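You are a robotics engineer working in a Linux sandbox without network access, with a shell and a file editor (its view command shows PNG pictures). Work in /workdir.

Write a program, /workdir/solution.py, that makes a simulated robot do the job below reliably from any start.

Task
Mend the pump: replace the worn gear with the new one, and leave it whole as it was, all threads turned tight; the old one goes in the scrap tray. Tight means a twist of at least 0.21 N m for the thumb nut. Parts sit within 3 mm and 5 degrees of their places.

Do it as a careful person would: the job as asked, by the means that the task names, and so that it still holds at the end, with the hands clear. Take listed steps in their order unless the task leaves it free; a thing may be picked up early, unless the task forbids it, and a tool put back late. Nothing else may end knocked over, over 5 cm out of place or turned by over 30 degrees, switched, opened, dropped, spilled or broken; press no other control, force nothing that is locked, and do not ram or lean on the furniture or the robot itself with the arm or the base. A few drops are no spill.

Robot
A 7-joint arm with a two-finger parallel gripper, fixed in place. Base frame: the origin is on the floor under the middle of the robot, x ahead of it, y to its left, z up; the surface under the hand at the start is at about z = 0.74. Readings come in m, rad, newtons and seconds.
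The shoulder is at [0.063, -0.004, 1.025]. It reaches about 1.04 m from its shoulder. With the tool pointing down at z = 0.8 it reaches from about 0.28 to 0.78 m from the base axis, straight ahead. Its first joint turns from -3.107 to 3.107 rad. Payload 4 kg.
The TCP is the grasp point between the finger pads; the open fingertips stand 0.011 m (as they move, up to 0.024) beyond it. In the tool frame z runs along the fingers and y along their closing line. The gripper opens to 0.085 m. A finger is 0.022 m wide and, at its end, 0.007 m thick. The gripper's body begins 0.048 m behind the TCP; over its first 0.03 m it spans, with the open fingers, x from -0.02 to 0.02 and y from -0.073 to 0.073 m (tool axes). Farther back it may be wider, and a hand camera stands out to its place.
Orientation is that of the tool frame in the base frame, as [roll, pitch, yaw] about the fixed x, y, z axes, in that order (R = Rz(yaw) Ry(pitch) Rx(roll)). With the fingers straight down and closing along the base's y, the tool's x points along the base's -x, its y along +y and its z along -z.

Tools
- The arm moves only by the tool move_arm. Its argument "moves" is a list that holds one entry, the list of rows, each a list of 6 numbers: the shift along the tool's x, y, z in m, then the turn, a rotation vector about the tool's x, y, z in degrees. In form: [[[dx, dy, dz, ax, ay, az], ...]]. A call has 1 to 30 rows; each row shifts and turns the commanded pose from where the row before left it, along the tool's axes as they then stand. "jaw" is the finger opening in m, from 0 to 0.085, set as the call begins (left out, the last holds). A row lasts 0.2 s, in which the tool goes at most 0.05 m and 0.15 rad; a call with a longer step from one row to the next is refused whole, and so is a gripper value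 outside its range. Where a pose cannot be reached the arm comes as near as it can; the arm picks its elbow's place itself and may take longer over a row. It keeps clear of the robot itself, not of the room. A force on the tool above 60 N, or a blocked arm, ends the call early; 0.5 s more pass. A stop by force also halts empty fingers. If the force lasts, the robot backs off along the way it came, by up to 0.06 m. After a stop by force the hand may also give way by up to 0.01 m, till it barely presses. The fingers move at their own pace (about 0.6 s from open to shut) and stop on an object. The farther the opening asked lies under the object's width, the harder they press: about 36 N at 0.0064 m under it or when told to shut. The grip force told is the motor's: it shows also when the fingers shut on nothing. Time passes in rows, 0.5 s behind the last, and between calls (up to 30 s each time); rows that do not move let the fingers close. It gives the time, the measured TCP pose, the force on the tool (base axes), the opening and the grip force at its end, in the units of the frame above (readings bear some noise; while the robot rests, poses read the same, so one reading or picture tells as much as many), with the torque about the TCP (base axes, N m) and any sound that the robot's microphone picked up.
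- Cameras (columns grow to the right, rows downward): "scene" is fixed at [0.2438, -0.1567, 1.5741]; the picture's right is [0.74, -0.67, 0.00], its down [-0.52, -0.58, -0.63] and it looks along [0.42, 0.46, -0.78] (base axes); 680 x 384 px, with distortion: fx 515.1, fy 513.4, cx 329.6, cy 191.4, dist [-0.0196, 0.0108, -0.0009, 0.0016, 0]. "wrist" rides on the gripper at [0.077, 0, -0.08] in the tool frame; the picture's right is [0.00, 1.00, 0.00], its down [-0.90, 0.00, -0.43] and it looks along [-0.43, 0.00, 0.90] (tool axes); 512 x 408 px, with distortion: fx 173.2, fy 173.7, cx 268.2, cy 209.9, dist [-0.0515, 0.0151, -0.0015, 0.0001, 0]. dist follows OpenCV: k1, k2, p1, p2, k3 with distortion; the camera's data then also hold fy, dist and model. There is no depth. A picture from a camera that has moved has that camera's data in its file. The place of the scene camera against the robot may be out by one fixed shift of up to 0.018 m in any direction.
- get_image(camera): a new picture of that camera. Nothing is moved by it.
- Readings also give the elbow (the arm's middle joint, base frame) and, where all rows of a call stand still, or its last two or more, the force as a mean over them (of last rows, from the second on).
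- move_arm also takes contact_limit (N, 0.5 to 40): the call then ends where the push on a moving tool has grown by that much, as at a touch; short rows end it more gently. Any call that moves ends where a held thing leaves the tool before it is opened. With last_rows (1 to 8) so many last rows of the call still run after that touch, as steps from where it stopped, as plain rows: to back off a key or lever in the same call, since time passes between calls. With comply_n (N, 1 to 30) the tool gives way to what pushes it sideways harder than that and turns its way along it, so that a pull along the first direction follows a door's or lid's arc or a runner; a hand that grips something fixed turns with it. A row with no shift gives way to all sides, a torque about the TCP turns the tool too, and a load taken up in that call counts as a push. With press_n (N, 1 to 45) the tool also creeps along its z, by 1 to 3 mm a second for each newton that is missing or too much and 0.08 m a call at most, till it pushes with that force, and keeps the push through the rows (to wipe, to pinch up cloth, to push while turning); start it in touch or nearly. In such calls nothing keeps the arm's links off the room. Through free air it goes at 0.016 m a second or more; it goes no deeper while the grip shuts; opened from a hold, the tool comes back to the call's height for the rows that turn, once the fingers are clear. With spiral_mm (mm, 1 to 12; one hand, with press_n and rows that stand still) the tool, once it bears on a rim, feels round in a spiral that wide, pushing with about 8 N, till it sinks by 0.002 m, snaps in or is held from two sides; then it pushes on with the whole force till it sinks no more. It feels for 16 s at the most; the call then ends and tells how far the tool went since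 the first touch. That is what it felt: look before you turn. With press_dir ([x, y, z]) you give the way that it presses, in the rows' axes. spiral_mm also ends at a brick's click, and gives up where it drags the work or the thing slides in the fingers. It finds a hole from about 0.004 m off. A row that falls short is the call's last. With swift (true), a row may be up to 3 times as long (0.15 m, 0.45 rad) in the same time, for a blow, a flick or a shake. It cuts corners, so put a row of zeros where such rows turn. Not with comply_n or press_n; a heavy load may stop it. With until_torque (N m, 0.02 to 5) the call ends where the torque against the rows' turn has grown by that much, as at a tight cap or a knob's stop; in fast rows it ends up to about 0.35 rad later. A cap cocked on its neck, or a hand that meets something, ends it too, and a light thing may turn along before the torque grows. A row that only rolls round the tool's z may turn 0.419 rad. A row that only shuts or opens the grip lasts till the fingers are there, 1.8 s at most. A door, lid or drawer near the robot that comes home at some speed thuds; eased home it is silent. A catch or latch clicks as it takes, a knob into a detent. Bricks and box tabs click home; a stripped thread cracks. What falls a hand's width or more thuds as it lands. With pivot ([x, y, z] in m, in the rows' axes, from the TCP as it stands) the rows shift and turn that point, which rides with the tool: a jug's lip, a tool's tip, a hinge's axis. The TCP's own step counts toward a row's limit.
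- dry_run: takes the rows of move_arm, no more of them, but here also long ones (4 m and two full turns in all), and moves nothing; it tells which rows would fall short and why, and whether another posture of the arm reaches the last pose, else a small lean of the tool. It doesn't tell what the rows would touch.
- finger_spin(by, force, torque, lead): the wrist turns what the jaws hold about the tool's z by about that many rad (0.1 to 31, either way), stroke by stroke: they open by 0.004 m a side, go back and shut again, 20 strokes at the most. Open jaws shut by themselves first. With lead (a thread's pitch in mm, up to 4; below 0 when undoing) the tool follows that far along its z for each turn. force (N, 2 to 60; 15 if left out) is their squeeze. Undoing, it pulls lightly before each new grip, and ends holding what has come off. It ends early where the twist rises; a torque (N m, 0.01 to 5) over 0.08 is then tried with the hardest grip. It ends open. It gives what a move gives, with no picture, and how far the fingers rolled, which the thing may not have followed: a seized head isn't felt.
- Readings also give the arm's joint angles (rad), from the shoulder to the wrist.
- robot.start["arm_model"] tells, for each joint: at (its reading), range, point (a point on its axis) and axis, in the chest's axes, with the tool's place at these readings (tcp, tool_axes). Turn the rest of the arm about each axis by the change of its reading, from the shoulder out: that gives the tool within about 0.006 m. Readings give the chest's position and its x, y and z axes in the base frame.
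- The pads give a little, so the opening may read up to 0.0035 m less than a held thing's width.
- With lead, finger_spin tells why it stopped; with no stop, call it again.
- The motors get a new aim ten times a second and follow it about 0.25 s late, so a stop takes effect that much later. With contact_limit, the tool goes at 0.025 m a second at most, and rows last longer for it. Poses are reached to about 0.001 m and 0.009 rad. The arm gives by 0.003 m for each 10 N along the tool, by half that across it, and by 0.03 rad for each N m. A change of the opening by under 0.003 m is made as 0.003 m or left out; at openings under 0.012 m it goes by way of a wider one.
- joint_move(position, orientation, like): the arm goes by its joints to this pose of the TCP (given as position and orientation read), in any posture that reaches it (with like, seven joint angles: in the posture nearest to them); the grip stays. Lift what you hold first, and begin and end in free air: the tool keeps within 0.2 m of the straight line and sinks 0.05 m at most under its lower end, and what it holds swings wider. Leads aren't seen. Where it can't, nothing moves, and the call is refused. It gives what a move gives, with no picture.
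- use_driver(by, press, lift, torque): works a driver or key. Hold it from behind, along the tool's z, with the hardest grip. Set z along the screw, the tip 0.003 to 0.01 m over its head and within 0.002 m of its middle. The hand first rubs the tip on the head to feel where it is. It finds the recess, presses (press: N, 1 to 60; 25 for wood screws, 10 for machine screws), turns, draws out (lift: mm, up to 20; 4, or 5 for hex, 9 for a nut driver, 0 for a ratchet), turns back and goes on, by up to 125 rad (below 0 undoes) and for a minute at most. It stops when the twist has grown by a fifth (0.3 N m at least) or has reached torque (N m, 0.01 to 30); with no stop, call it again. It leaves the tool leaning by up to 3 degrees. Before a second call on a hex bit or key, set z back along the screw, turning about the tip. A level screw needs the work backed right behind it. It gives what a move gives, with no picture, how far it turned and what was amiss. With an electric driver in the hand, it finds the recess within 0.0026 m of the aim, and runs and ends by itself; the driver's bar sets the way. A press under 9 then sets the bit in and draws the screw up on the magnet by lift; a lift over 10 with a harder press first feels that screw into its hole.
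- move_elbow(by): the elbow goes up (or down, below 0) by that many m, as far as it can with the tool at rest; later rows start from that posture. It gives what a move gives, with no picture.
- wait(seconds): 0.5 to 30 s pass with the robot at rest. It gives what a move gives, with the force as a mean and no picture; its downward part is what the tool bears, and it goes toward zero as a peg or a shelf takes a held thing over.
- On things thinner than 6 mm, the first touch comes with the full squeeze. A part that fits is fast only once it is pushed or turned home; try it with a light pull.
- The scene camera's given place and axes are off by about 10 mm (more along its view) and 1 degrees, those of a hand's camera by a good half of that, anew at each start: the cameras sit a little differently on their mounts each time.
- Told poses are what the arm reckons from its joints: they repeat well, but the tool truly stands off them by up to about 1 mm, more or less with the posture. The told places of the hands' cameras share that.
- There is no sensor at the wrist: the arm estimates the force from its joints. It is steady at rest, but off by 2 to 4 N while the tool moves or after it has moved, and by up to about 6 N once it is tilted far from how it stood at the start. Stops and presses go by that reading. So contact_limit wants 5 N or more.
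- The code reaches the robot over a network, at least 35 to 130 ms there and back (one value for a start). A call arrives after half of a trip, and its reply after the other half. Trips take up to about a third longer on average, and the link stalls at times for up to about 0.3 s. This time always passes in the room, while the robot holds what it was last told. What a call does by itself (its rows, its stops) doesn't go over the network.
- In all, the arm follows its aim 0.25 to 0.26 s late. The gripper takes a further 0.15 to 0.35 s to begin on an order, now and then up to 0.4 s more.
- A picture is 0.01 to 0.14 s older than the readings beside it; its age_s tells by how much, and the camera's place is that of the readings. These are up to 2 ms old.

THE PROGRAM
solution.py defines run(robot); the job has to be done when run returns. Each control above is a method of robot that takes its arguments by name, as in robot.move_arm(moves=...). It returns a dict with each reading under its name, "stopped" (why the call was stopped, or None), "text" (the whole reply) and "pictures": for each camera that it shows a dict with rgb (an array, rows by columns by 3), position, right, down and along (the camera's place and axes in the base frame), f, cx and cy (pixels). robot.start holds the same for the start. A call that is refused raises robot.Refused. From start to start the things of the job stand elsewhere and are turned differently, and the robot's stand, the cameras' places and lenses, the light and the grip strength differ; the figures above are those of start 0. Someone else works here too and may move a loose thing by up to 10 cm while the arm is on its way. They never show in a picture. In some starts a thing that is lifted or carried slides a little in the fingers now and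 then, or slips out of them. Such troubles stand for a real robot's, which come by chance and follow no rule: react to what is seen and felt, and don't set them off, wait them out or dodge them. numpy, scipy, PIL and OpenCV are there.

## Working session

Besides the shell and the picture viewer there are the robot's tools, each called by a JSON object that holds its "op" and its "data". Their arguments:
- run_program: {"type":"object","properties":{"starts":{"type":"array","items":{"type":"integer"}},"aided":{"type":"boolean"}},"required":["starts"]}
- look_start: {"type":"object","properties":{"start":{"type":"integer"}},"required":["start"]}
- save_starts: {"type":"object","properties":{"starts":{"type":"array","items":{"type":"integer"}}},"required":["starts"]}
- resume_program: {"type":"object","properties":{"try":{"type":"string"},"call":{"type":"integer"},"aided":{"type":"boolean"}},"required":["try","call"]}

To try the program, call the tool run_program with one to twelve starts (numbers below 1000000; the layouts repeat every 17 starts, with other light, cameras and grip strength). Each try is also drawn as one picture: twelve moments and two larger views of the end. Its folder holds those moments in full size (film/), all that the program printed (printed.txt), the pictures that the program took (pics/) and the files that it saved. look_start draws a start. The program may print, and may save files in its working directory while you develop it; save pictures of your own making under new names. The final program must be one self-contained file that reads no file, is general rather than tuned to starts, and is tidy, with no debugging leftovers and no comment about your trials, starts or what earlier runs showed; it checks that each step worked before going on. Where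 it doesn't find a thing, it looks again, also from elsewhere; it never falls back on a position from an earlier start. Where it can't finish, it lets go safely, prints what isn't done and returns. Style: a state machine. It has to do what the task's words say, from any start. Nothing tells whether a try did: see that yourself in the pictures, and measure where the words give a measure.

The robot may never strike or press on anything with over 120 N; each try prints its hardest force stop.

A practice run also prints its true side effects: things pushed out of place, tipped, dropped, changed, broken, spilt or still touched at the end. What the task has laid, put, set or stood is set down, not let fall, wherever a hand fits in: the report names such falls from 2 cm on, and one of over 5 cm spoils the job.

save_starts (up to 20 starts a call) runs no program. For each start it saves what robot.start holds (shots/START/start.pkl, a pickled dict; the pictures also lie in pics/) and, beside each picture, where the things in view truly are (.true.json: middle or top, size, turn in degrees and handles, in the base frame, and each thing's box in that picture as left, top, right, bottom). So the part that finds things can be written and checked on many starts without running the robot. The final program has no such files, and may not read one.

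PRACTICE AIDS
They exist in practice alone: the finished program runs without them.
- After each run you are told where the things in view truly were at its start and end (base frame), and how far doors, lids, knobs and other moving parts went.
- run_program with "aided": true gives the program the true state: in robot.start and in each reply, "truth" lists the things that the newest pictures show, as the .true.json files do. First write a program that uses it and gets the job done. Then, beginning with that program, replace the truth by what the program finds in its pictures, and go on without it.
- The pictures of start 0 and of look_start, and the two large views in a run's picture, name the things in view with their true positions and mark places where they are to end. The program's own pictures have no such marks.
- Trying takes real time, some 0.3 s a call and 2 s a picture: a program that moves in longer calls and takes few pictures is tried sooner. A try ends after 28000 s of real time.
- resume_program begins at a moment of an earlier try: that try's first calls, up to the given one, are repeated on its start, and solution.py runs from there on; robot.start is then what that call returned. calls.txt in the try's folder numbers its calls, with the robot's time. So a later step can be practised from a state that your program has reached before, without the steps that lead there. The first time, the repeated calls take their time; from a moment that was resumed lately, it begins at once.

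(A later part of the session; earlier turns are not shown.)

```bash
cd /workdir; grep -v '0.502, 0.35,' runs/014_start0/printed.txt | grep -v 'mean force' | cut -c1-200 | head -32; tail -1 runs/014_start0/calls.txt
```

```text
jaw 0.04 [52] q7=0.431 t=491.8 p=[0.6092, 0.1953, 0.8329] o=[-3.135, 0.0, 1.049] F=[-0.6, 0.7, -0.7] M=[-0.04, -0.06, 0.03] w=0.0399 g=0.1 st=None
go [0.61  0.196 0.84 ] {} -> [53] q7=0.435 t=492.5 p=[0.6105, 0.1962, 0.8404] o=[-3.135, 0.0, 1.049] F=[-0.4, -0.9, -0.9] M=[0.24, 0.03, 0.04] w=0.0399 g=0.0 st=None
rows 3 [0.61  0.196 0.84 ] {} -> [53] q7=1.007 t=493.7 p=[0.6103, 0.1961, 0.8399] o=[-3.138, -0.007, 1.949] F=[-1.9, -0.7, -0.3] M=[0.07, -0.15, 0.08] w=0.0399 g=0.1 st=None
jaw 0 [54] q7=1.005 t=494.8 p=[0.6102, 0.196, 0.8396] o=[-3.136, -0.007, 1.948] F=[-2.4, -1.2, -0.1] M=[0.1, -0.14, 0.07] w=0.0273 g=35.3 st=None
rows 13 [0.61  0.196 0.839] {'until_torque': 0.3} -> [59] q7=-2.876 t=499.6 p=[0.6102, 0.1963, 0.8384] o=[3.138, -0.002, 3.035] F=[-0.7, -0.6, 1.3] M=[0.22, -0.01, 0.01] w=0.0269 g=35.7 st=None
    T thumb nut [0.61, 0.196, 0.822] [0.028, 0.028, 0.019] 40.0 0 [0.812, 0.831]
rows 16 [0.61  0.196 0.839] {'jaw': 0.04} -> [66] q7=1.016 t=505.5 p=[0.6105, 0.196, 0.8383] o=[-3.14, -0.004, 1.952] F=[0.5, 0.9, 0.6] M=[-0.13, 0.13, 0.07] w=0.0395 g=0.1 st=None
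jaw 0 [67] q7=1.016 t=506.7 p=[0.61, 0.1959, 0.8386] o=[-3.138, -0.005, 1.953] F=[1.0, 0.8, 0.7] M=[-0.16, 0.29, 0.06] w=0.0273 g=36.1 st=None
rows 13 [0.61   0.196  0.8379] {'until_torque': 0.3} -> [73] q7=-2.862 t=511.4 p=[0.6106, 0.1963, 0.8377] o=[3.138, -0.001, 3.033] F=[-2.2, -2.8, -1.1] M=[0.56, -0.25, -0.11] w=0.0273 g=36.3 st=None
    T thumb nut [0.61, 0.196, 0.821] [0.028, 0.028, 0.019] 101.0 0 [0.811, 0.83]
rows 16 [0.61   0.196  0.8379] {'jaw': 0.04} -> [78] q7=1.035 t=517.2 p=[0.6102, 0.1958, 0.8379] o=[-3.14, -0.006, 1.955] F=[-1.7, -1.8, 0.6] M=[0.31, -0.2, 0.05] w=0.0399 g=0.0 st=None
jaw 0 [79] q7=1.035 t=518.4 p=[0.6103, 0.1956, 0.8376] o=[-3.14, -0.004, 1.953] F=[-0.7, -1.4, 1.0] M=[0.28, -0.14, 0.07] w=0.0273 g=36.0 st=None
rows 13 [0.61   0.196  0.8369] {'until_torque': 0.3} -> [86] q7=-2.864 t=523.4 p=[0.6108, 0.1961, 0.8365] o=[3.137, -0.002, 3.032] F=[0.6, 1.3, 0.4] M=[0.2, -0.25, 0.03] w=0.0273 g=35.8 st=None
    T thumb nut [0.61, 0.196, 0.82] [0.028, 0.028, 0.019] 161.0 0 [0.81, 0.829]
rows 16 [0.61   0.196  0.8369] {'jaw': 0.04} -> [91] q7=1.035 t=529.2 p=[0.6103, 0.1959, 0.8369] o=[-3.138, -0.006, 1.955] F=[0.5, -0.9, 0.5] M=[0.22, 0.13, 0.0] w=0.0399 g=0.2 st=None
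spin {'by': 12, 'lead': 1.25, 'torque': 0.3, 'force': 30} [182] q7=-0.714 t=585.7 p=[0.6102, 0.1964, 0.8343] o=[-3.14, 0.021, -0.328] F=[-0.4, -0.6, 0.2] M=[0.09, -0.07, 0.0] w=0.0409 g=0.0 st=the twi
    | fingers rolled: 11.362
    | strokes: 6
    | stopped: the twist at the wrist rose to the torque asked for
    T pump cover [0.611, 0.25, 0.797] [0.136, 0.056, 0.022] -90.0 0 [0.786, 0.808]
    T thumb nut [0.61, 0.196, 0.817] [0.028, 0.028, 0.019] -153.0 0 [0.808, 0.827]
spin {'by': 12, 'lead': 1.25, 'torque': 0.3, 'force': 30} [206] q7=-0.787 t=598.3 p=[0.6104, 0.1964, 0.8343] o=[-3.141, 0.021, -0.417] F=[-1.2, -1.2, 1.0] M=[0.14, -0.11, 0.04] w=0.0409 g=0.0 st=the t
    | fingers rolled: 0.017
    | strokes: 2
    | stopped: the twist at the wrist rose to the torque asked for
    T pump cover [0.611, 0.25, 0.797] [0.136, 0.056, 0.022] -90.0 0 [0.786, 0.808]
    T thumb nut [0.61, 0.196, 0.817] [0.028, 0.028, 0.019] -157.0 0 [0.808, 0.827]
jaw 0 [210] q7=-0.787 t=599.7 p=[0.6104, 0.1964, 0.8343] o=[-3.141, 0.021, -0.417] F=[-2.4, -1.6, 3.1] M=[0.15, -0.03, -0.12] w=0.0273 g=35.7 st=None
rows 3 [0.6104 0.1964 0.8343] {} -> [213] q7=-0.806 t=600.8 p=[0.6105, 0.1963, 0.8343] o=[3.142, 0.021, -0.439] F=[-0.8, -0.8, 1.0] M=[0.05, -0.19, 0.63] w=0.0273 g=35.7 st=None
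rows 3 [0.6104 0.1964 0.8343] {} -> [216] q7=-0.841 t=602.0 p=[0.6106, 0.1963, 0.8343] o=[3.141, 0.021, -0.482] F=[0.4, -0.8, -0.4] M=[-0.14, 0.06, 0.51] w=0.0276 g=35.7 st=None
rows 3 [0.6104 0.1964 0.8343] {} -> [219] q7=-0.876 t=603.1 p=[0.6106, 0.1962, 0.8343] o=[-3.14, 0.019, -0.522] F=[2.5, -1.2, 0.2] M=[-0.22, 0.17, 0.44] w=0.0276 g=35.5 st=None
rows 3 [0.6104 0.1964 0.8343] {} -> [223] q7=-0.909 t=604.3 p=[0.6102, 0.1964, 0.8342] o=[-3.14, 0.019, -0.562] F=[0.9, 0.6, 0.4] M=[-0.07, 0.0, 0.48] w=0.0276 g=35.6 st=None
192 610.6 s move_arm
```

```bash
cd /workdir; cat > dev/hand_overlay.py <<'E'
import pickle,numpy as np,cv2,itertools
from scipy.spatial.transform import Rotation as Rot
def proj(p,X):
    R=np.array([p['right'],p['down'],p['along']]);Y=(X-p['position'])@R.T
    K=np.array([[p['f'],0,p['cx']],[0,p['fy'],p['cy']],[0,0,1]])
    return cv2.projectPoints(Y,np.zeros(3),np.zeros(3),K,np.array(p['dist'],float))[0][:,0]
def box(c,h,R=np.eye(3)):
    V=np.array(list(itertools.product((-1,1),repeat=3)))*h@R.T+c
    return [(V[i],V[j]) for i in range(8) for j in range(i) if bin(i^j).count('1')==1]
Rc=np.array([[0,1,0],[-0.903,0,-0.43],[-0.43,0,0.903]]).T
E=box([0.077,0,-0.08]-Rc[:,2]*0.02,[0.02,0.02,0.02],Rc)+box([0,0,-0.063],[0.02,0.073,0.015])+box([0,0.046,-0.008],[0.011,0.0035,0.019])+box([0,-0.046,-0.008],[0.011,0.0035,0.019])+box([-0.06,0,-0.11],[0.02,0.02,0.02])+box([0.06,0,-0.165],[0.03,0.046,0.015])
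for z,r in((-0.1,0.04),(-0.15,0.046),(-0.2,0.046)):
    a=np.linspace(0,6.283,17);P=np.c_[r*np.cos(a),r*np.sin(a),a*0+z];E+=list(zip(P[:-1],P[1:]))
out=[]
for i in (0,9,12,13,2,5):
    d=pickle.load(open(f'shots/{i}/start.pkl','rb'));p=d['pictures']['scene']
    R=Rot.from_euler('xyz',d['orientation']).as_matrix();t=np.array(d['position'])
    c=proj(p,(t+R@[0.01,0,-0.09])[None])[0]
    M=np.array([[2,0,240-2*c[0]],[0,2,240-2*c[1]]])
    im=cv2.warpAffine((255*(p['rgb'][:,:,::-1]/255.)**0.6).astype(np.uint8),M,(480,480),flags=cv2.INTER_CUBIC)
    for a,b in E:
        u=proj(p,np.array([t+R@a,t+R@b]))*2+M[:,2]
        cv2.line(im,tuple(u[0].astype(int)),tuple(u[1].astype(int)),(0,0,255),1)
    out.append(im)
cv2.imwrite('view/a.png',np.vstack([np.hstack(out[:3]),np.hstack(out[3:])]))
E
python3 dev/hand_overlay.py
```

```text
(no output)
```

View /workdir/view/a.png

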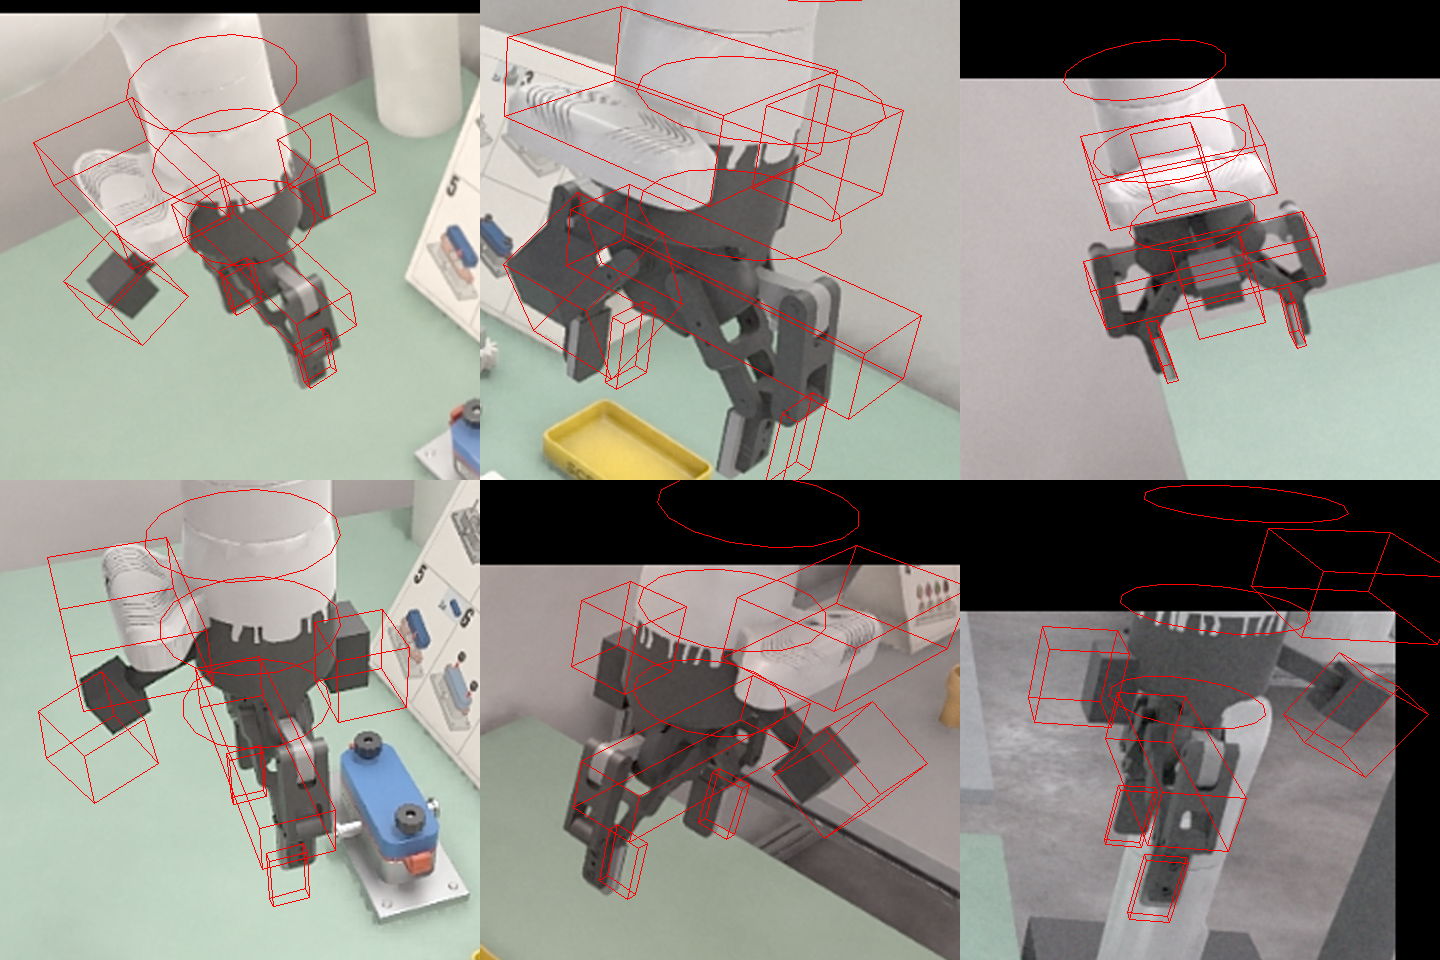

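```bash
cd /workdir; cat > dev/motion0.py <<'E'
import itertools
import cv2
import numpy as np
from scipy import ndimage, optimize
from scipy.spatial.transform import Rotation

UP = np.array([0.0, 0.0, 1.0])


def wrap(angle, period=2 * np.pi):
    return (angle + period / 2) % period - period / 2


def direction(angle):
    return np.array([np.cos(angle), np.sin(angle), 0.0])


def axes_of(pose):
    c, s = np.cos(pose[3]), np.sin(pose[3])
    upright = np.array([[c, s, 0], [s, -c, 0], [0, 0, -1]])
    return Rotation.from_rotvec([pose[4], pose[5], 0]).as_matrix() @ upright


def lean_of(axis):
    """Horizontal rotation vector that takes the vertical onto the axis."""
    side = np.cross(UP, axis)[:2]
    size = np.linalg.norm(side)
    return side / max(size, 1e-9) * np.arctan2(size, axis[2])


def pose_of(position, axes):
    lean = lean_of(-axes[:, 2])
    x = Rotation.from_rotvec([-lean[0], -lean[1], 0]).apply(axes[:, 0])
    return np.r_[position, np.arctan2(x[1], x[0]), lean]


class Arm:
    def __init__(self, robot):
        self.robot = robot
        self.reading = robot.start
        model = robot.start["arm_model"]
        joints = np.array(model["point"])
        self.shoulder = np.array(robot.start["chest position"]) + [*joints[0, :2], joints[1, 2]]
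        self.span = np.linalg.norm(joints[3] - joints[1]) + np.linalg.norm(joints[5] - joints[3]) - 0.014
        self.hand = np.linalg.norm(model["tcp"] - joints[5])
        self.aim = self.measured()

    def bearing(self, pose):
        wrist = pose[:3] - self.hand * axes_of(pose)[:, 2] - self.shoulder
        return np.arctan2(wrist[1], wrist[0])

    def measured(self):
        pose = pose_of(self.reading["position"], Rotation.from_euler("xyz", self.reading["orientation"]).as_matrix())
        near = self.bearing(pose) + self.reading["joint angles"][6]
        pose[3] = near + wrap(pose[3] - near)
        return pose

    def unwound(self, pose):
        pose = np.array(pose, float)
        bearing = self.bearing(pose)
        pose[3] = bearing + wrap(pose[3] - bearing)
        return pose

    def stretch(self, pose):
        return np.linalg.norm(pose[:3] - self.hand * axes_of(pose)[:, 2] - self.shoulder) - self.span

    def within_reach(self, pose):
        pose = np.array(pose, float)
        back = self.shoulder - pose[:3]
        tip = np.cross(UP, back)[:2] / np.linalg.norm(back[:2])
        for _ in range(60):
            if self.stretch(pose) <= 0:
                break
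            pose[4:] += 0.01 * tip
        return pose

    def move(self, *poses, step=0.045, pause=0, rest=0, **options):
        path = [self.aim] * (1 + pause)
        for pose in poses:
            change = pose - path[-1]
            turn = (abs(change[3]) + np.linalg.norm(change[4:])) / 0.14
            if np.abs(change[[0, 1, 4, 5]]).max() < 1e-9 and abs(change[2]) < 0.003:
                turn = abs(change[3]) / 0.41
            count = int(np.ceil(max(np.linalg.norm(change[:3]) / step, turn, 1)))
            path += list(np.linspace(path[-1], pose, count + 1)[1:])
        path += [path[-1]] * rest
        rows = []
        for a, b in zip(path, path[1:]):
            axes = axes_of(a)
            turn = Rotation.from_matrix(axes.T @ axes_of(b)).as_rotvec(degrees=True)
            rows.append([*map(float, axes.T @ (b[:3] - a[:3])), *map(float, turn)])
        for first in range(0, len(rows), 30):
            self.reading = self.robot.move_arm(moves=[rows[first:first + 30]], **options)
            if self.reading["stopped"]:
                break
        self.aim = self.measured() if self.reading["stopped"] or "press_n" in options else path[-1].copy()
        return self.reading["stopped"]
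E
cat dev/motion0.py > solution.py; cat >> solution.py <<'E'

import time, pickle
def run(robot):
    t0=time.time()
    arm=Arm(robot)
    T={t['name']:t for t in robot.start['truth']}
    c=np.array(T['pump cover']['centre']); yaw=np.radians(T['pump cover']['yaw'])
    n=direction(yaw+np.pi/2)
    if n@(c-arm.shoulder)<0: n=-n
    u=np.cross(UP,n); hn=np.arctan2(n[1],n[0])
    shots=[]
    def shot(tag,p,h,jaw=0.085):
        pose=arm.within_reach(arm.unwound(np.r_[p,h,0,0]))
        arm.move(pose,rest=1,jaw=jaw)
        r=robot.get_image(camera='wrist')
        e=arm.measured()-pose
        print(tag,pose.round(3),(e*1000).round(1),r['joint angles'],r['clock'],round(time.time()-t0))
        shots.append((tag,r['pictures']['wrist'],r['truth'],r['position'],r['orientation']))
        return r
    def at(p,z): return np.r_[p[:2],z]
    arm.move(np.r_[arm.aim[:2],max(arm.aim[2],0.97),arm.aim[3:]])
    for k in (-0.25,-0.08,0.1):
        shot('over',at(c+0.02*n+k*u,0.94),hn+np.pi-0.3)
    for a in (135,45,-45,-135):
        h=hn+np.radians(a)
        shot('cal',at(c-0.03*direction(h),0.88),h)
    shot('cal',at(c-0.05*direction(hn-np.pi/2),0.93),hn-np.pi/2)
    g=[t for t in shots[-1][2]+shots[1][2] if t['name']=='new gear'][0]
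    g=np.array(g['centre'])
    arm.move(np.r_[arm.aim[:2],0.89,arm.aim[3:]])
    for a in (-160,-90,90,160):
        h=hn+np.radians(a)
        shot('gear',at(g-0.03*direction(h),0.875),h)
    pickle.dump(shots,open('shots.pkl','wb'))
E
```

```text
(no output)
```

{"op": "run_program", "data": {"starts": [3,12,13,14,6,15], "aided": true}}

```text
start 3: the program crashed; ended at 3 s after 3 calls; force stops 0; side effects: none; picture: runs/015_start3/film.png
truly, at the start (base frame, m): new gear middle [0.621, -0.039, 0.764], turned -160.0 degrees; pump gasket middle [0.61, 0.2, 0.791], turned -90.0 degrees; pump cover middle [0.61, 0.2, 0.797], turned -90.0 degrees; thumb nut middle [0.61, 0.254, 0.817], turned -90.0 degrees; thumb nut middle [0.61, 0.146, 0.817], turned -90.0 degrees; scrap tray top [0.7, -0.04, 0.744], turned -90.0 degrees; scrap tray middle [0.7, -0.04, 0.752], turned -90.0 degrees
truly, at the end (base frame, m): new gear middle [0.621, -0.039, 0.764], turned -160.0 degrees; pump gasket middle [0.61, 0.2, 0.791], turned -90.0 degrees; pump cover middle [0.61, 0.2, 0.797], turned -90.0 degrees; thumb nut middle [0.61, 0.254, 0.817], turned -90.0 degrees; thumb nut middle [0.61, 0.146, 0.817], turned -90.0 degrees; scrap tray top [0.7, -0.04, 0.744], turned -90.0 degrees; scrap tray middle [0.7, -0.04, 0.752], turned -90.0 degrees; leaflet middle [0.879, 0.302, 0.873], turned -87.0 degrees
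Traceback (most recent call last):
  File "solution.py", line 120, in run
    shot('over',at(c+0.02*n+k*u,0.94),hn+np.pi-0.3)
    ~~~~^^^^^^^^^^^^^^^^^^^^^^^^^^^^^^^^^^^^^^^^^^^
  File "solution.py", line 114, in shot
    print(tag,pose.round(3),(e*1000).round(1),r['joint angles'],r['clock'],round(time.time()-t0))
                                              ~^^^^^^^^^^^^^^^^
KeyError: 'joint angles'

start 12: the program crashed; ended at 9 s after 4 calls; force stops 0; side effects: none; picture: runs/015_start12/film.png
truly, at the start (base frame, m): new gear middle [0.2, -0.469, 0.765], turned 53.0 degrees; pump gasket middle [0.35, -0.61, 0.791], turned 180.0 degrees; pump cover middle [0.35, -0.61, 0.797], turned 180.0 degrees; thumb nut middle [0.404, -0.61, 0.817], turned -180.0 degrees; thumb nut middle [0.296, -0.61, 0.817], turned -180.0 degrees; scrap tray top [0.182, -0.681, 0.744], turned 16.0 degrees
truly, at the end (base frame, m): new gear middle [0.2, -0.469, 0.765], turned 53.0 degrees; pump gasket middle [0.35, -0.61, 0.791], turned 180.0 degrees; pump cover middle [0.35, -0.61, 0.797], turned 180.0 degrees; thumb nut middle [0.404, -0.61, 0.817], turned -180.0 degrees; thumb nut middle [0.296, -0.61, 0.817], turned -180.0 degrees; scrap tray top [0.182, -0.681, 0.744], turned 16.0 degrees; scrap tray middle [0.182, -0.681, 0.752], turned 16.0 degrees
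Traceback (most recent call last):
  File "solution.py", line 120, in run
    shot('over',at(c+0.02*n+k*u,0.94),hn+np.pi-0.3)
    ~~~~^^^^^^^^^^^^^^^^^^^^^^^^^^^^^^^^^^^^^^^^^^^
  File "solution.py", line 114, in shot
    print(tag,pose.round(3),(e*1000).round(1),r['joint angles'],r['clock'],round(time.time()-t0))
                                              ~^^^^^^^^^^^^^^^^
KeyError: 'joint angles'

start 13: the program crashed; ended at 3 s after 3 calls; force stops 0; side effects: none; picture: runs/015_start13/film.png
truly, at the start (base frame, m): new gear middle [0.539, 0.098, 0.764], turned 141.0 degrees; pump gasket middle [0.61, 0.3, 0.791], turned -90.0 degrees; pump cover middle [0.61, 0.3, 0.797], turned -90.0 degrees; thumb nut middle [0.61, 0.354, 0.817], turned -90.0 degrees; thumb nut middle [0.61, 0.246, 0.817], turned -90.0 degrees; scrap tray top [0.654, 0.06, 0.744], turned 81.0 degrees; scrap tray middle [0.654, 0.06, 0.752], turned 81.0 degrees
truly, at the end (base frame, m): new gear middle [0.539, 0.098, 0.764], turned 141.0 degrees; pump gasket middle [0.61, 0.3, 0.791], turned -90.0 degrees; pump cover middle [0.61, 0.3, 0.797], turned -90.0 degrees; thumb nut middle [0.61, 0.354, 0.817], turned -90.0 degrees; thumb nut middle [0.61, 0.246, 0.817], turned -90.0 degrees; scrap tray top [0.654, 0.06, 0.744], turned 81.0 degrees; scrap tray middle [0.654, 0.06, 0.752], turned 81.0 degrees; leaflet middle [0.816, 0.394, 0.873], turned -83.0 degrees
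Traceback (most recent call last):
  File "solution.py", line 120, in run
    shot('over',at(c+0.02*n+k*u,0.94),hn+np.pi-0.3)
    ~~~~^^^^^^^^^^^^^^^^^^^^^^^^^^^^^^^^^^^^^^^^^^^
  File "solution.py", line 114, in shot
    print(tag,pose.round(3),(e*1000).round(1),r['joint angles'],r['clock'],round(time.time()-t0))
                                              ~^^^^^^^^^^^^^^^^
KeyError: 'joint angles'

start 14: the program crashed; ended at 4 s after 3 calls; force stops 0; side effects: none; picture: runs/015_start14/film.png
truly, at the start (base frame, m): new gear middle [0.691, 0.08, 0.758], turned -59.0 degrees; pump gasket middle [0.66, 0.25, 0.791], turned -90.0 degrees; pump cover middle [0.66, 0.25, 0.797], turned -90.0 degrees; thumb nut middle [0.66, 0.304, 0.817], turned -90.0 degrees; thumb nut middle [0.66, 0.196, 0.817], turned -90.0 degrees; scrap tray top [0.751, 0.01, 0.744], turned -91.0 degrees
truly, at the end (base frame, m): new gear middle [0.691, 0.08, 0.758], turned -59.0 degrees; pump gasket middle [0.66, 0.25, 0.791], turned -90.0 degrees; pump cover middle [0.66, 0.25, 0.797], turned -90.0 degrees; thumb nut middle [0.66, 0.304, 0.817], turned -90.0 degrees; thumb nut middle [0.66, 0.196, 0.817], turned -90.0 degrees; scrap tray top [0.751, 0.01, 0.744], turned -91.0 degrees; scrap tray middle [0.751, 0.01, 0.752], turned -91.0 degrees; leaflet middle [0.838, 0.31, 0.873], turned -89.0 degrees
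Traceback (most recent call last):
  File "solution.py", line 120, in run
    shot('over',at(c+0.02*n+k*u,0.94),hn+np.pi-0.3)
    ~~~~^^^^^^^^^^^^^^^^^^^^^^^^^^^^^^^^^^^^^^^^^^^
  File "solution.py", line 114, in shot
    print(tag,pose.round(3),(e*1000).round(1),r['joint angles'],r['clock'],round(time.time()-t0))
                                              ~^^^^^^^^^^^^^^^^
KeyError: 'joint angles'

start 6: the program crashed; ended at 4 s after 3 calls; force stops 0; side effects: none; picture: runs/015_start6/film.png
truly, at the start (base frame, m): new gear middle [0.579, 0.245, 0.765], turned -39.0 degrees; pump gasket middle [0.66, 0.25, 0.791], turned -90.0 degrees; pump cover middle [0.66, 0.25, 0.797], turned -90.0 degrees; thumb nut middle [0.66, 0.304, 0.817], turned -90.0 degrees; thumb nut middle [0.66, 0.196, 0.817], turned -90.0 degrees; scrap tray top [0.724, 0.06, 0.744], turned 176.0 degrees; scrap tray middle [0.724, 0.06, 0.752], turned 176.0 degrees
truly, at the end (base frame, m): new gear middle [0.579, 0.245, 0.765], turned -39.0 degrees; pump gasket middle [0.66, 0.25, 0.791], turned -90.0 degrees; pump cover middle [0.66, 0.25, 0.797], turned -90.0 degrees; thumb nut middle [0.66, 0.304, 0.817], turned -90.0 degrees; thumb nut middle [0.66, 0.196, 0.817], turned -90.0 degrees; scrap tray top [0.724, 0.06, 0.744], turned 176.0 degrees; scrap tray middle [0.724, 0.06, 0.752], turned 176.0 degrees; leaflet middle [0.892, 0.363, 0.873], turned -101.0 degrees
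Traceback (most recent call last):
  File "solution.py", line 120, in run
    shot('over',at(c+0.02*n+k*u,0.94),hn+np.pi-0.3)
    ~~~~^^^^^^^^^^^^^^^^^^^^^^^^^^^^^^^^^^^^^^^^^^^
  File "solution.py", line 114, in shot
    print(tag,pose.round(3),(e*1000).round(1),r['joint angles'],r['clock'],round(time.time()-t0))
                                              ~^^^^^^^^^^^^^^^^
KeyError: 'joint angles'

start 15: the program crashed; ended at 11 s after 4 calls; force stops 0; side effects: none; picture: runs/015_start15/film.png
truly, at the start (base frame, m): new gear middle [0.538, 0.189, 0.765], turned -22.0 degrees; pump gasket middle [0.61, 0.2, 0.791], turned -90.0 degrees; pump cover middle [0.61, 0.2, 0.797], turned -90.0 degrees; thumb nut middle [0.61, 0.254, 0.817], turned -90.0 degrees; thumb nut middle [0.61, 0.146, 0.817], turned -90.0 degrees; scrap tray top [0.681, 0.039, 0.744], turned 67.0 degrees
truly, at the end (base frame, m): new gear middle [0.538, 0.189, 0.765], turned -22.0 degrees; pump gasket middle [0.61, 0.2, 0.791], turned -90.0 degrees; pump cover middle [0.61, 0.2, 0.797], turned -90.0 degrees; thumb nut middle [0.61, 0.254, 0.817], turned -90.0 degrees; thumb nut middle [0.61, 0.146, 0.817], turned -90.0 degrees; scrap tray top [0.681, 0.039, 0.744], turned 67.0 degrees; scrap tray middle [0.681, 0.039, 0.752], turned 67.0 degrees; leaflet middle [0.877, 0.227, 0.873], turned -95.0 degrees
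Traceback (most recent call last):
  File "solution.py", line 120, in run
    shot('over',at(c+0.02*n+k*u,0.94),hn+np.pi-0.3)
    ~~~~^^^^^^^^^^^^^^^^^^^^^^^^^^^^^^^^^^^^^^^^^^^
  File "solution.py", line 114, in shot
    print(tag,pose.round(3),(e*1000).round(1),r['joint angles'],r['clock'],round(time.time()-t0))
                                              ~^^^^^^^^^^^^^^^^
KeyError: 'joint angles'
```

```bash
cd /workdir; ls runs/ runs/015*
```

```text
runs/:
002_start1
004_start0
005_start0
006_start0
007_start0
008_start0
009_start0
010_start0
011_start0
012_start0
013_start0
014_start0
015_start12
015_start13
015_start14
015_start15
015_start3
015_start6

runs/015_start12:
calls.txt
film
film.png
pics
printed.txt
solution.py

runs/015_start13:
calls.txt
film
film.png
pics
printed.txt
solution.py

runs/015_start14:
calls.txt
film
film.png
pics
printed.txt
solution.py

runs/015_start15:
calls.txt
film
film.png
pics
printed.txt
solution.py

runs/015_start3:
calls.txt
film
film.png
pics
printed.txt
solution.py

runs/015_start6:
calls.txt
film
film.png
pics
printed.txt
solution.py
```

```bash
cd /workdir; python3 - <<'E'
s=open('solution.py').read()
s=s.replace("print(tag,pose.round(3),(e*1000).round(1),r['joint angles'],r['clock'],round(time.time()-t0))","log.write(f\"{tag} {pose.round(3)} {(e*1000).round(1)} {arm.reading['joint angles']} {arm.reading['clock']} {round(time.time()-t0)} {time.time():.0f}\\n\");log.flush()")
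s=s.replace("r['position'],r['orientation']","arm.reading['position'],arm.reading['orientation']")
s=s.replace("    shots=[]","    shots=[];log=open('log.txt','w');np.set_printoptions(suppress=True)")
open('solution.py','w').write(s)
open('dev/survey.py','w').write(s)
E
rm -rf runs/015_*
```

```text
(no output)
```

{"op": "run_program", "data": {"starts": [3,12,13,14,6,15,4,9], "aided": true}}

```text
start 3: the program ran to its end; ended at 35 s after 26 calls; force stops 0; side effects: none; picture: runs/016_start3/film.png
truly, at the start (base frame, m): new gear middle [0.621, -0.039, 0.764], turned -160.0 degrees; pump gasket middle [0.61, 0.2, 0.791], turned -90.0 degrees; pump cover middle [0.61, 0.2, 0.797], turned -90.0 degrees; thumb nut middle [0.61, 0.254, 0.817], turned -90.0 degrees; thumb nut middle [0.61, 0.146, 0.817], turned -90.0 degrees; scrap tray top [0.7, -0.04, 0.744], turned -90.0 degrees; scrap tray middle [0.7, -0.04, 0.752], turned -90.0 degrees
truly, at the end (base frame, m): new gear middle [0.621, -0.039, 0.764], turned -160.0 degrees; pump gasket middle [0.61, 0.2, 0.791], turned -90.0 degrees; pump cover middle [0.61, 0.2, 0.797], turned -90.0 degrees; thumb nut middle [0.61, 0.254, 0.817], turned -90.0 degrees; thumb nut middle [0.61, 0.146, 0.817], turned -90.0 degrees; scrap tray top [0.7, -0.04, 0.744], turned -90.0 degrees; scrap tray middle [0.7, -0.04, 0.752], turned -90.0 degrees

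start 12: the program ran to its end; ended at 42 s after 27 calls; force stops 0; side effects: none; picture: runs/016_start12/film.png
truly, at the start (base frame, m): new gear middle [0.2, -0.469, 0.765], turned 53.0 degrees; pump gasket middle [0.35, -0.61, 0.791], turned 180.0 degrees; pump cover middle [0.35, -0.61, 0.797], turned 180.0 degrees; thumb nut middle [0.404, -0.61, 0.817], turned -180.0 degrees; thumb nut middle [0.296, -0.61, 0.817], turned -180.0 degrees; scrap tray top [0.182, -0.681, 0.744], turned 16.0 degrees
truly, at the end (base frame, m): new gear middle [0.2, -0.469, 0.765], turned 53.0 degrees; pump gasket middle [0.35, -0.61, 0.791], turned 180.0 degrees; pump cover middle [0.35, -0.61, 0.797], turned 180.0 degrees; thumb nut middle [0.404, -0.61, 0.817], turned -180.0 degrees; thumb nut middle [0.296, -0.61, 0.817], turned -180.0 degrees; scrap tray top [0.182, -0.681, 0.744], turned 16.0 degrees; scrap tray middle [0.182, -0.681, 0.752], turned 16.0 degrees

start 13: the program ran to its end; ended at 35 s after 26 calls; force stops 0; side effects: none; picture: runs/016_start13/film.png
truly, at the start (base frame, m): new gear middle [0.539, 0.098, 0.764], turned 141.0 degrees; pump gasket middle [0.61, 0.3, 0.791], turned -90.0 degrees; pump cover middle [0.61, 0.3, 0.797], turned -90.0 degrees; thumb nut middle [0.61, 0.354, 0.817], turned -90.0 degrees; thumb nut middle [0.61, 0.246, 0.817], turned -90.0 degrees; scrap tray top [0.654, 0.06, 0.744], turned 81.0 degrees; scrap tray middle [0.654, 0.06, 0.752], turned 81.0 degrees
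truly, at the end (base frame, m): new gear middle [0.539, 0.098, 0.764], turned 141.0 degrees; pump gasket middle [0.61, 0.3, 0.791], turned -90.0 degrees; pump cover middle [0.61, 0.3, 0.797], turned -90.0 degrees; thumb nut middle [0.61, 0.246, 0.817], turned -90.0 degrees; scrap tray top [0.654, 0.06, 0.744], turned 81.0 degrees; scrap tray middle [0.654, 0.06, 0.752], turned 81.0 degrees; leaflet middle [0.816, 0.394, 0.873], turned -83.0 degrees

start 14: the program ran to its end; ended at 34 s after 26 calls; force stops 0; side effects: none; picture: runs/016_start14/film.png
truly, at the start (base frame, m): new gear middle [0.691, 0.08, 0.758], turned -59.0 degrees; pump gasket middle [0.66, 0.25, 0.791], turned -90.0 degrees; pump cover middle [0.66, 0.25, 0.797], turned -90.0 degrees; thumb nut middle [0.66, 0.304, 0.817], turned -90.0 degrees; thumb nut middle [0.66, 0.196, 0.817], turned -90.0 degrees; scrap tray top [0.751, 0.01, 0.744], turned -91.0 degrees
truly, at the end (base frame, m): new gear middle [0.691, 0.08, 0.758], turned -59.0 degrees; pump gasket middle [0.66, 0.25, 0.791], turned -90.0 degrees; pump cover middle [0.66, 0.25, 0.797], turned -90.0 degrees; thumb nut middle [0.66, 0.304, 0.817], turned -90.0 degrees; thumb nut middle [0.66, 0.196, 0.817], turned -90.0 degrees; scrap tray top [0.751, 0.01, 0.744], turned -91.0 degrees; scrap tray middle [0.751, 0.01, 0.752], turned -91.0 degrees; leaflet middle [0.838, 0.31, 0.873], turned -89.0 degrees

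start 6: the program ran to its end; ended at 48 s after 28 calls; force stops 0; side effects: none; picture: runs/016_start6/film.png
truly, at the start (base frame, m): new gear middle [0.579, 0.245, 0.765], turned -39.0 degrees; pump gasket middle [0.66, 0.25, 0.791], turned -90.0 degrees; pump cover middle [0.66, 0.25, 0.797], turned -90.0 degrees; thumb nut middle [0.66, 0.304, 0.817], turned -90.0 degrees; thumb nut middle [0.66, 0.196, 0.817], turned -90.0 degrees; scrap tray top [0.724, 0.06, 0.744], turned 176.0 degrees; scrap tray middle [0.724, 0.06, 0.752], turned 176.0 degrees
truly, at the end (base frame, m): new gear middle [0.579, 0.245, 0.765], turned -39.0 degrees; pump gasket middle [0.66, 0.25, 0.791], turned -90.0 degrees; pump cover middle [0.66, 0.25, 0.797], turned -90.0 degrees; thumb nut middle [0.66, 0.304, 0.817], turned -90.0 degrees; thumb nut middle [0.66, 0.196, 0.817], turned -90.0 degrees; scrap tray top [0.724, 0.06, 0.744], turned 176.0 degrees; scrap tray middle [0.724, 0.06, 0.752], turned 176.0 degrees; leaflet middle [0.892, 0.363, 0.873], turned -101.0 degrees

start 15: the program ran to its end; ended at 56 s after 29 calls; force stops 0; side effects: none; picture: runs/016_start15/film.png
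truly, at the start (base frame, m): new gear middle [0.538, 0.189, 0.765], turned -22.0 degrees; pump gasket middle [0.61, 0.2, 0.791], turned -90.0 degrees; pump cover middle [0.61, 0.2, 0.797], turned -90.0 degrees; thumb nut middle [0.61, 0.254, 0.817], turned -90.0 degrees; thumb nut middle [0.61, 0.146, 0.817], turned -90.0 degrees; scrap tray top [0.681, 0.039, 0.744], turned 67.0 degrees
truly, at the end (base frame, m): new gear middle [0.538, 0.189, 0.765], turned -22.0 degrees; pump gasket middle [0.61, 0.2, 0.791], turned -90.0 degrees; pump cover middle [0.61, 0.2, 0.797], turned -90.0 degrees; thumb nut middle [0.61, 0.254, 0.817], turned -90.0 degrees; thumb nut middle [0.61, 0.146, 0.817], turned -90.0 degrees; scrap tray top [0.681, 0.039, 0.744], turned 67.0 degrees; scrap tray middle [0.681, 0.039, 0.752], turned 67.0 degrees; leaflet middle [0.877, 0.227, 0.873], turned -95.0 degrees

start 4: the program ran to its end; ended at 57 s after 29 calls; force stops 0; side effects: none; picture: runs/016_start4/film.png
truly, at the start (base frame, m): new gear middle [0.735, 0.334, 0.765], turned -143.0 degrees; pump gasket middle [0.66, 0.3, 0.791], turned -90.0 degrees; pump cover middle [0.66, 0.3, 0.797], turned -90.0 degrees; thumb nut middle [0.66, 0.354, 0.817], turned -90.0 degrees; thumb nut middle [0.66, 0.246, 0.817], turned -90.0 degrees; scrap tray top [0.717, 0.09, 0.744], turned -83.0 degrees; scrap tray middle [0.717, 0.09, 0.752], turned -83.0 degrees
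truly, at the end (base frame, m): new gear middle [0.735, 0.334, 0.765], turned -143.0 degrees; pump gasket middle [0.66, 0.3, 0.791], turned -90.0 degrees; pump cover middle [0.66, 0.3, 0.797], turned -90.0 degrees; thumb nut middle [0.66, 0.354, 0.817], turned -90.0 degrees; thumb nut middle [0.66, 0.246, 0.817], turned -90.0 degrees; scrap tray top [0.717, 0.09, 0.744], turned -83.0 degrees; leaflet middle [0.924, 0.424, 0.873], turned -82.0 degrees; scrap tray middle [0.717, 0.09, 0.752], turned -83.0 degrees

start 9: the program ran to its end; ended at 57 s after 29 calls; force stops 0; side effects: none; picture: runs/016_start9/film.png
truly, at the start (base frame, m): new gear middle [0.703, 0.26, 0.765], turned 124.0 degrees; pump gasket middle [0.61, 0.3, 0.791], turned -90.0 degrees; pump cover middle [0.61, 0.3, 0.797], turned -90.0 degrees; thumb nut middle [0.61, 0.354, 0.817], turned -90.0 degrees; thumb nut middle [0.61, 0.246, 0.817], turned -90.0 degrees; scrap tray top [0.7, 0.06, 0.744], turned -90.0 degrees
truly, at the end (base frame, m): new gear middle [0.703, 0.26, 0.765], turned 124.0 degrees; pump gasket middle [0.61, 0.3, 0.791], turned -90.0 degrees; pump cover middle [0.61, 0.3, 0.797], turned -90.0 degrees; thumb nut middle [0.61, 0.354, 0.817], turned -90.0 degrees; thumb nut middle [0.61, 0.246, 0.817], turned -90.0 degrees; scrap tray top [0.7, 0.06, 0.744], turned -90.0 degrees; leaflet middle [0.867, 0.416, 0.873], turned -85.0 degrees; scrap tray middle [0.7, 0.06, 0.752], turned -90.0 degrees
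```

```bash
cd /workdir; ls runs/ | tail -8; for d in runs/01[56]*; do head -1 $d/log.txt | awk '{print $NF}'; tail -1 $d/log.txt | awk '{print $NF}'; done | tr '\n' ' '; cat runs/01[56]_start4/log.txt
```

```text
016_start12
016_start13
016_start14
016_start15
016_start3
016_start4
016_start6
016_start9
1798078075 1798078131 1798077957 1798078011 1798077960 1798078016 1798078081 1798078140 1798078016 1798078065 1798077966 1798078027 1798077957 1798078020 1798078058 1798078116 over [0.68  0.05  0.94  2.842 0.    0.   ] [-0.3  0.1 -1.2 -0.6 -0.   5.2] [-0.169, 0.932, -0.688, 0.892, 0.536, 1.468, 2.491] 11.3 11 1798077966
over [0.68  0.22  0.94  2.842 0.    0.   ] [ 0.  -0.5 -0.6 -3.6 -1.2 -1.7] [0.159, 1.026, -0.67, 0.66, 0.562, 1.567, 2.288] 13.1 15 1798077970
over [ 0.68   0.4    0.94   2.842  0.092 -0.143] [-0.2 -0.4 -1.5  1.5  0.3  1.1] [0.468, 1.129, -0.623, 0.407, 0.579, 1.504, 2.142] 15.2 20 1798077975
cal [0.681 0.279 0.88  2.356 0.    0.   ] [ 0.5 -0.8 -1.3 -3.2  1.1 -1.1] [0.272, 1.126, -0.6, 0.613, 0.538, 1.494, 1.749] 17.1 25 1798077980
cal [0.639 0.279 0.88  0.785 0.    0.   ] [ 0.3 -0.1 -0.9 -2.4 -0.3  2.5] [0.326, 0.967, -0.321, 0.89, 0.271, 1.321, 0.201] 20.4 32 1798077987
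cal [ 0.639  0.321  0.88  -0.785  0.     0.   ] [-0.4 -0.1 -0.7 -1.6  2.5  0.3] [0.496, 1.0, -0.026, 0.777, 0.019, 1.365, -1.3] 23.7 37 1798077992
cal [ 0.681  0.321  0.88  -2.356  0.     0.   ] [-0.1 -0.6 -1.1  0.2 -2.5  0.3] [0.522, 1.154, 0.246, 0.44, -0.223, 1.56, -2.775] 27.0 43 1798077998
cal [ 0.66   0.35   0.93  -1.571  0.01  -0.017] [-0.2  0.3 -0.5  3.7  2.  -0.3] [0.553, 1.096, 0.155, 0.405, -0.141, 1.625, -2.059] 29.1 47 1798078002
gear [ 0.763  0.344  0.875  3.491  0.114 -0.234] [ 0.4 -0.6 -0.7  0.2  0.7 -3.5] [0.374, 1.208, -0.456, 0.421, 0.45, 1.29, 2.932] 39.6 58 1798078013
gear [ 0.735  0.364  0.875 -1.571  0.1   -0.185] [ 0.4 -0.4 -0.5 -0.4 -0.2  0.8] [0.51, 1.175, 0.093, 0.426, -0.089, 1.333, -2.042] 48.5 65 1798078020
gear [ 0.735  0.304  0.875  1.571  0.049 -0.109] [ 0.7 -0.1 -1.  -2.4 -2.4  0.8] [0.382, 1.197, -0.246, 0.382, 0.237, 1.456, 1.096] 54.2 70 1798078025
gear [ 0.763  0.324  0.875  2.793  0.096 -0.209] [ 0.6 -0.4 -0.7 -4.1 -4.6 -2.5] [0.37, 1.204, -0.365, 0.401, 0.365, 1.33, 2.276] 57.2 72 1798078027
```

```bash
cd /workdir; cat > dev/data.py <<'E'
import pickle,glob,numpy as np,cv2
def survey(n):
    return pickle.load(open(glob.glob(f'/workdir/runs/016_start{n}/shots.pkl')[0],'rb'))
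def sheet(ims,cols,path='/workdir/view/a.png'):
    ims=[i if i.ndim==3 else np.dstack([i]*3) for i in ims]
    ims=[np.clip(i,0,255).astype(np.uint8) for i in ims]
    h=max(i.shape[0] for i in ims);w=max(i.shape[1] for i in ims)
    ims=[cv2.copyMakeBorder(i,0,h-i.shape[0],0,w-i.shape[1],0) for i in ims]
    while len(ims)%cols: ims.append(np.zeros_like(ims[0]))
    cv2.imwrite(path,np.vstack([np.hstack(ims[k:k+cols]) for k in range(0,len(ims),cols)])[:,:,::-1])
E
cd dev; python3 - <<'E'
from data import *
ims=[]
for n in (3,13,14,6):
    S=survey(n)
    ims.append(cv2.resize(S[1][1]['rgb'][60:300,100:400],(300,240)))
    for s in S[8:]:
        ims.append(cv2.resize(s[1]['rgb'][140:220,228:308],(240,240),interpolation=cv2.INTER_CUBIC))
sheet(ims,5)
E
```

```text
(no output)
```

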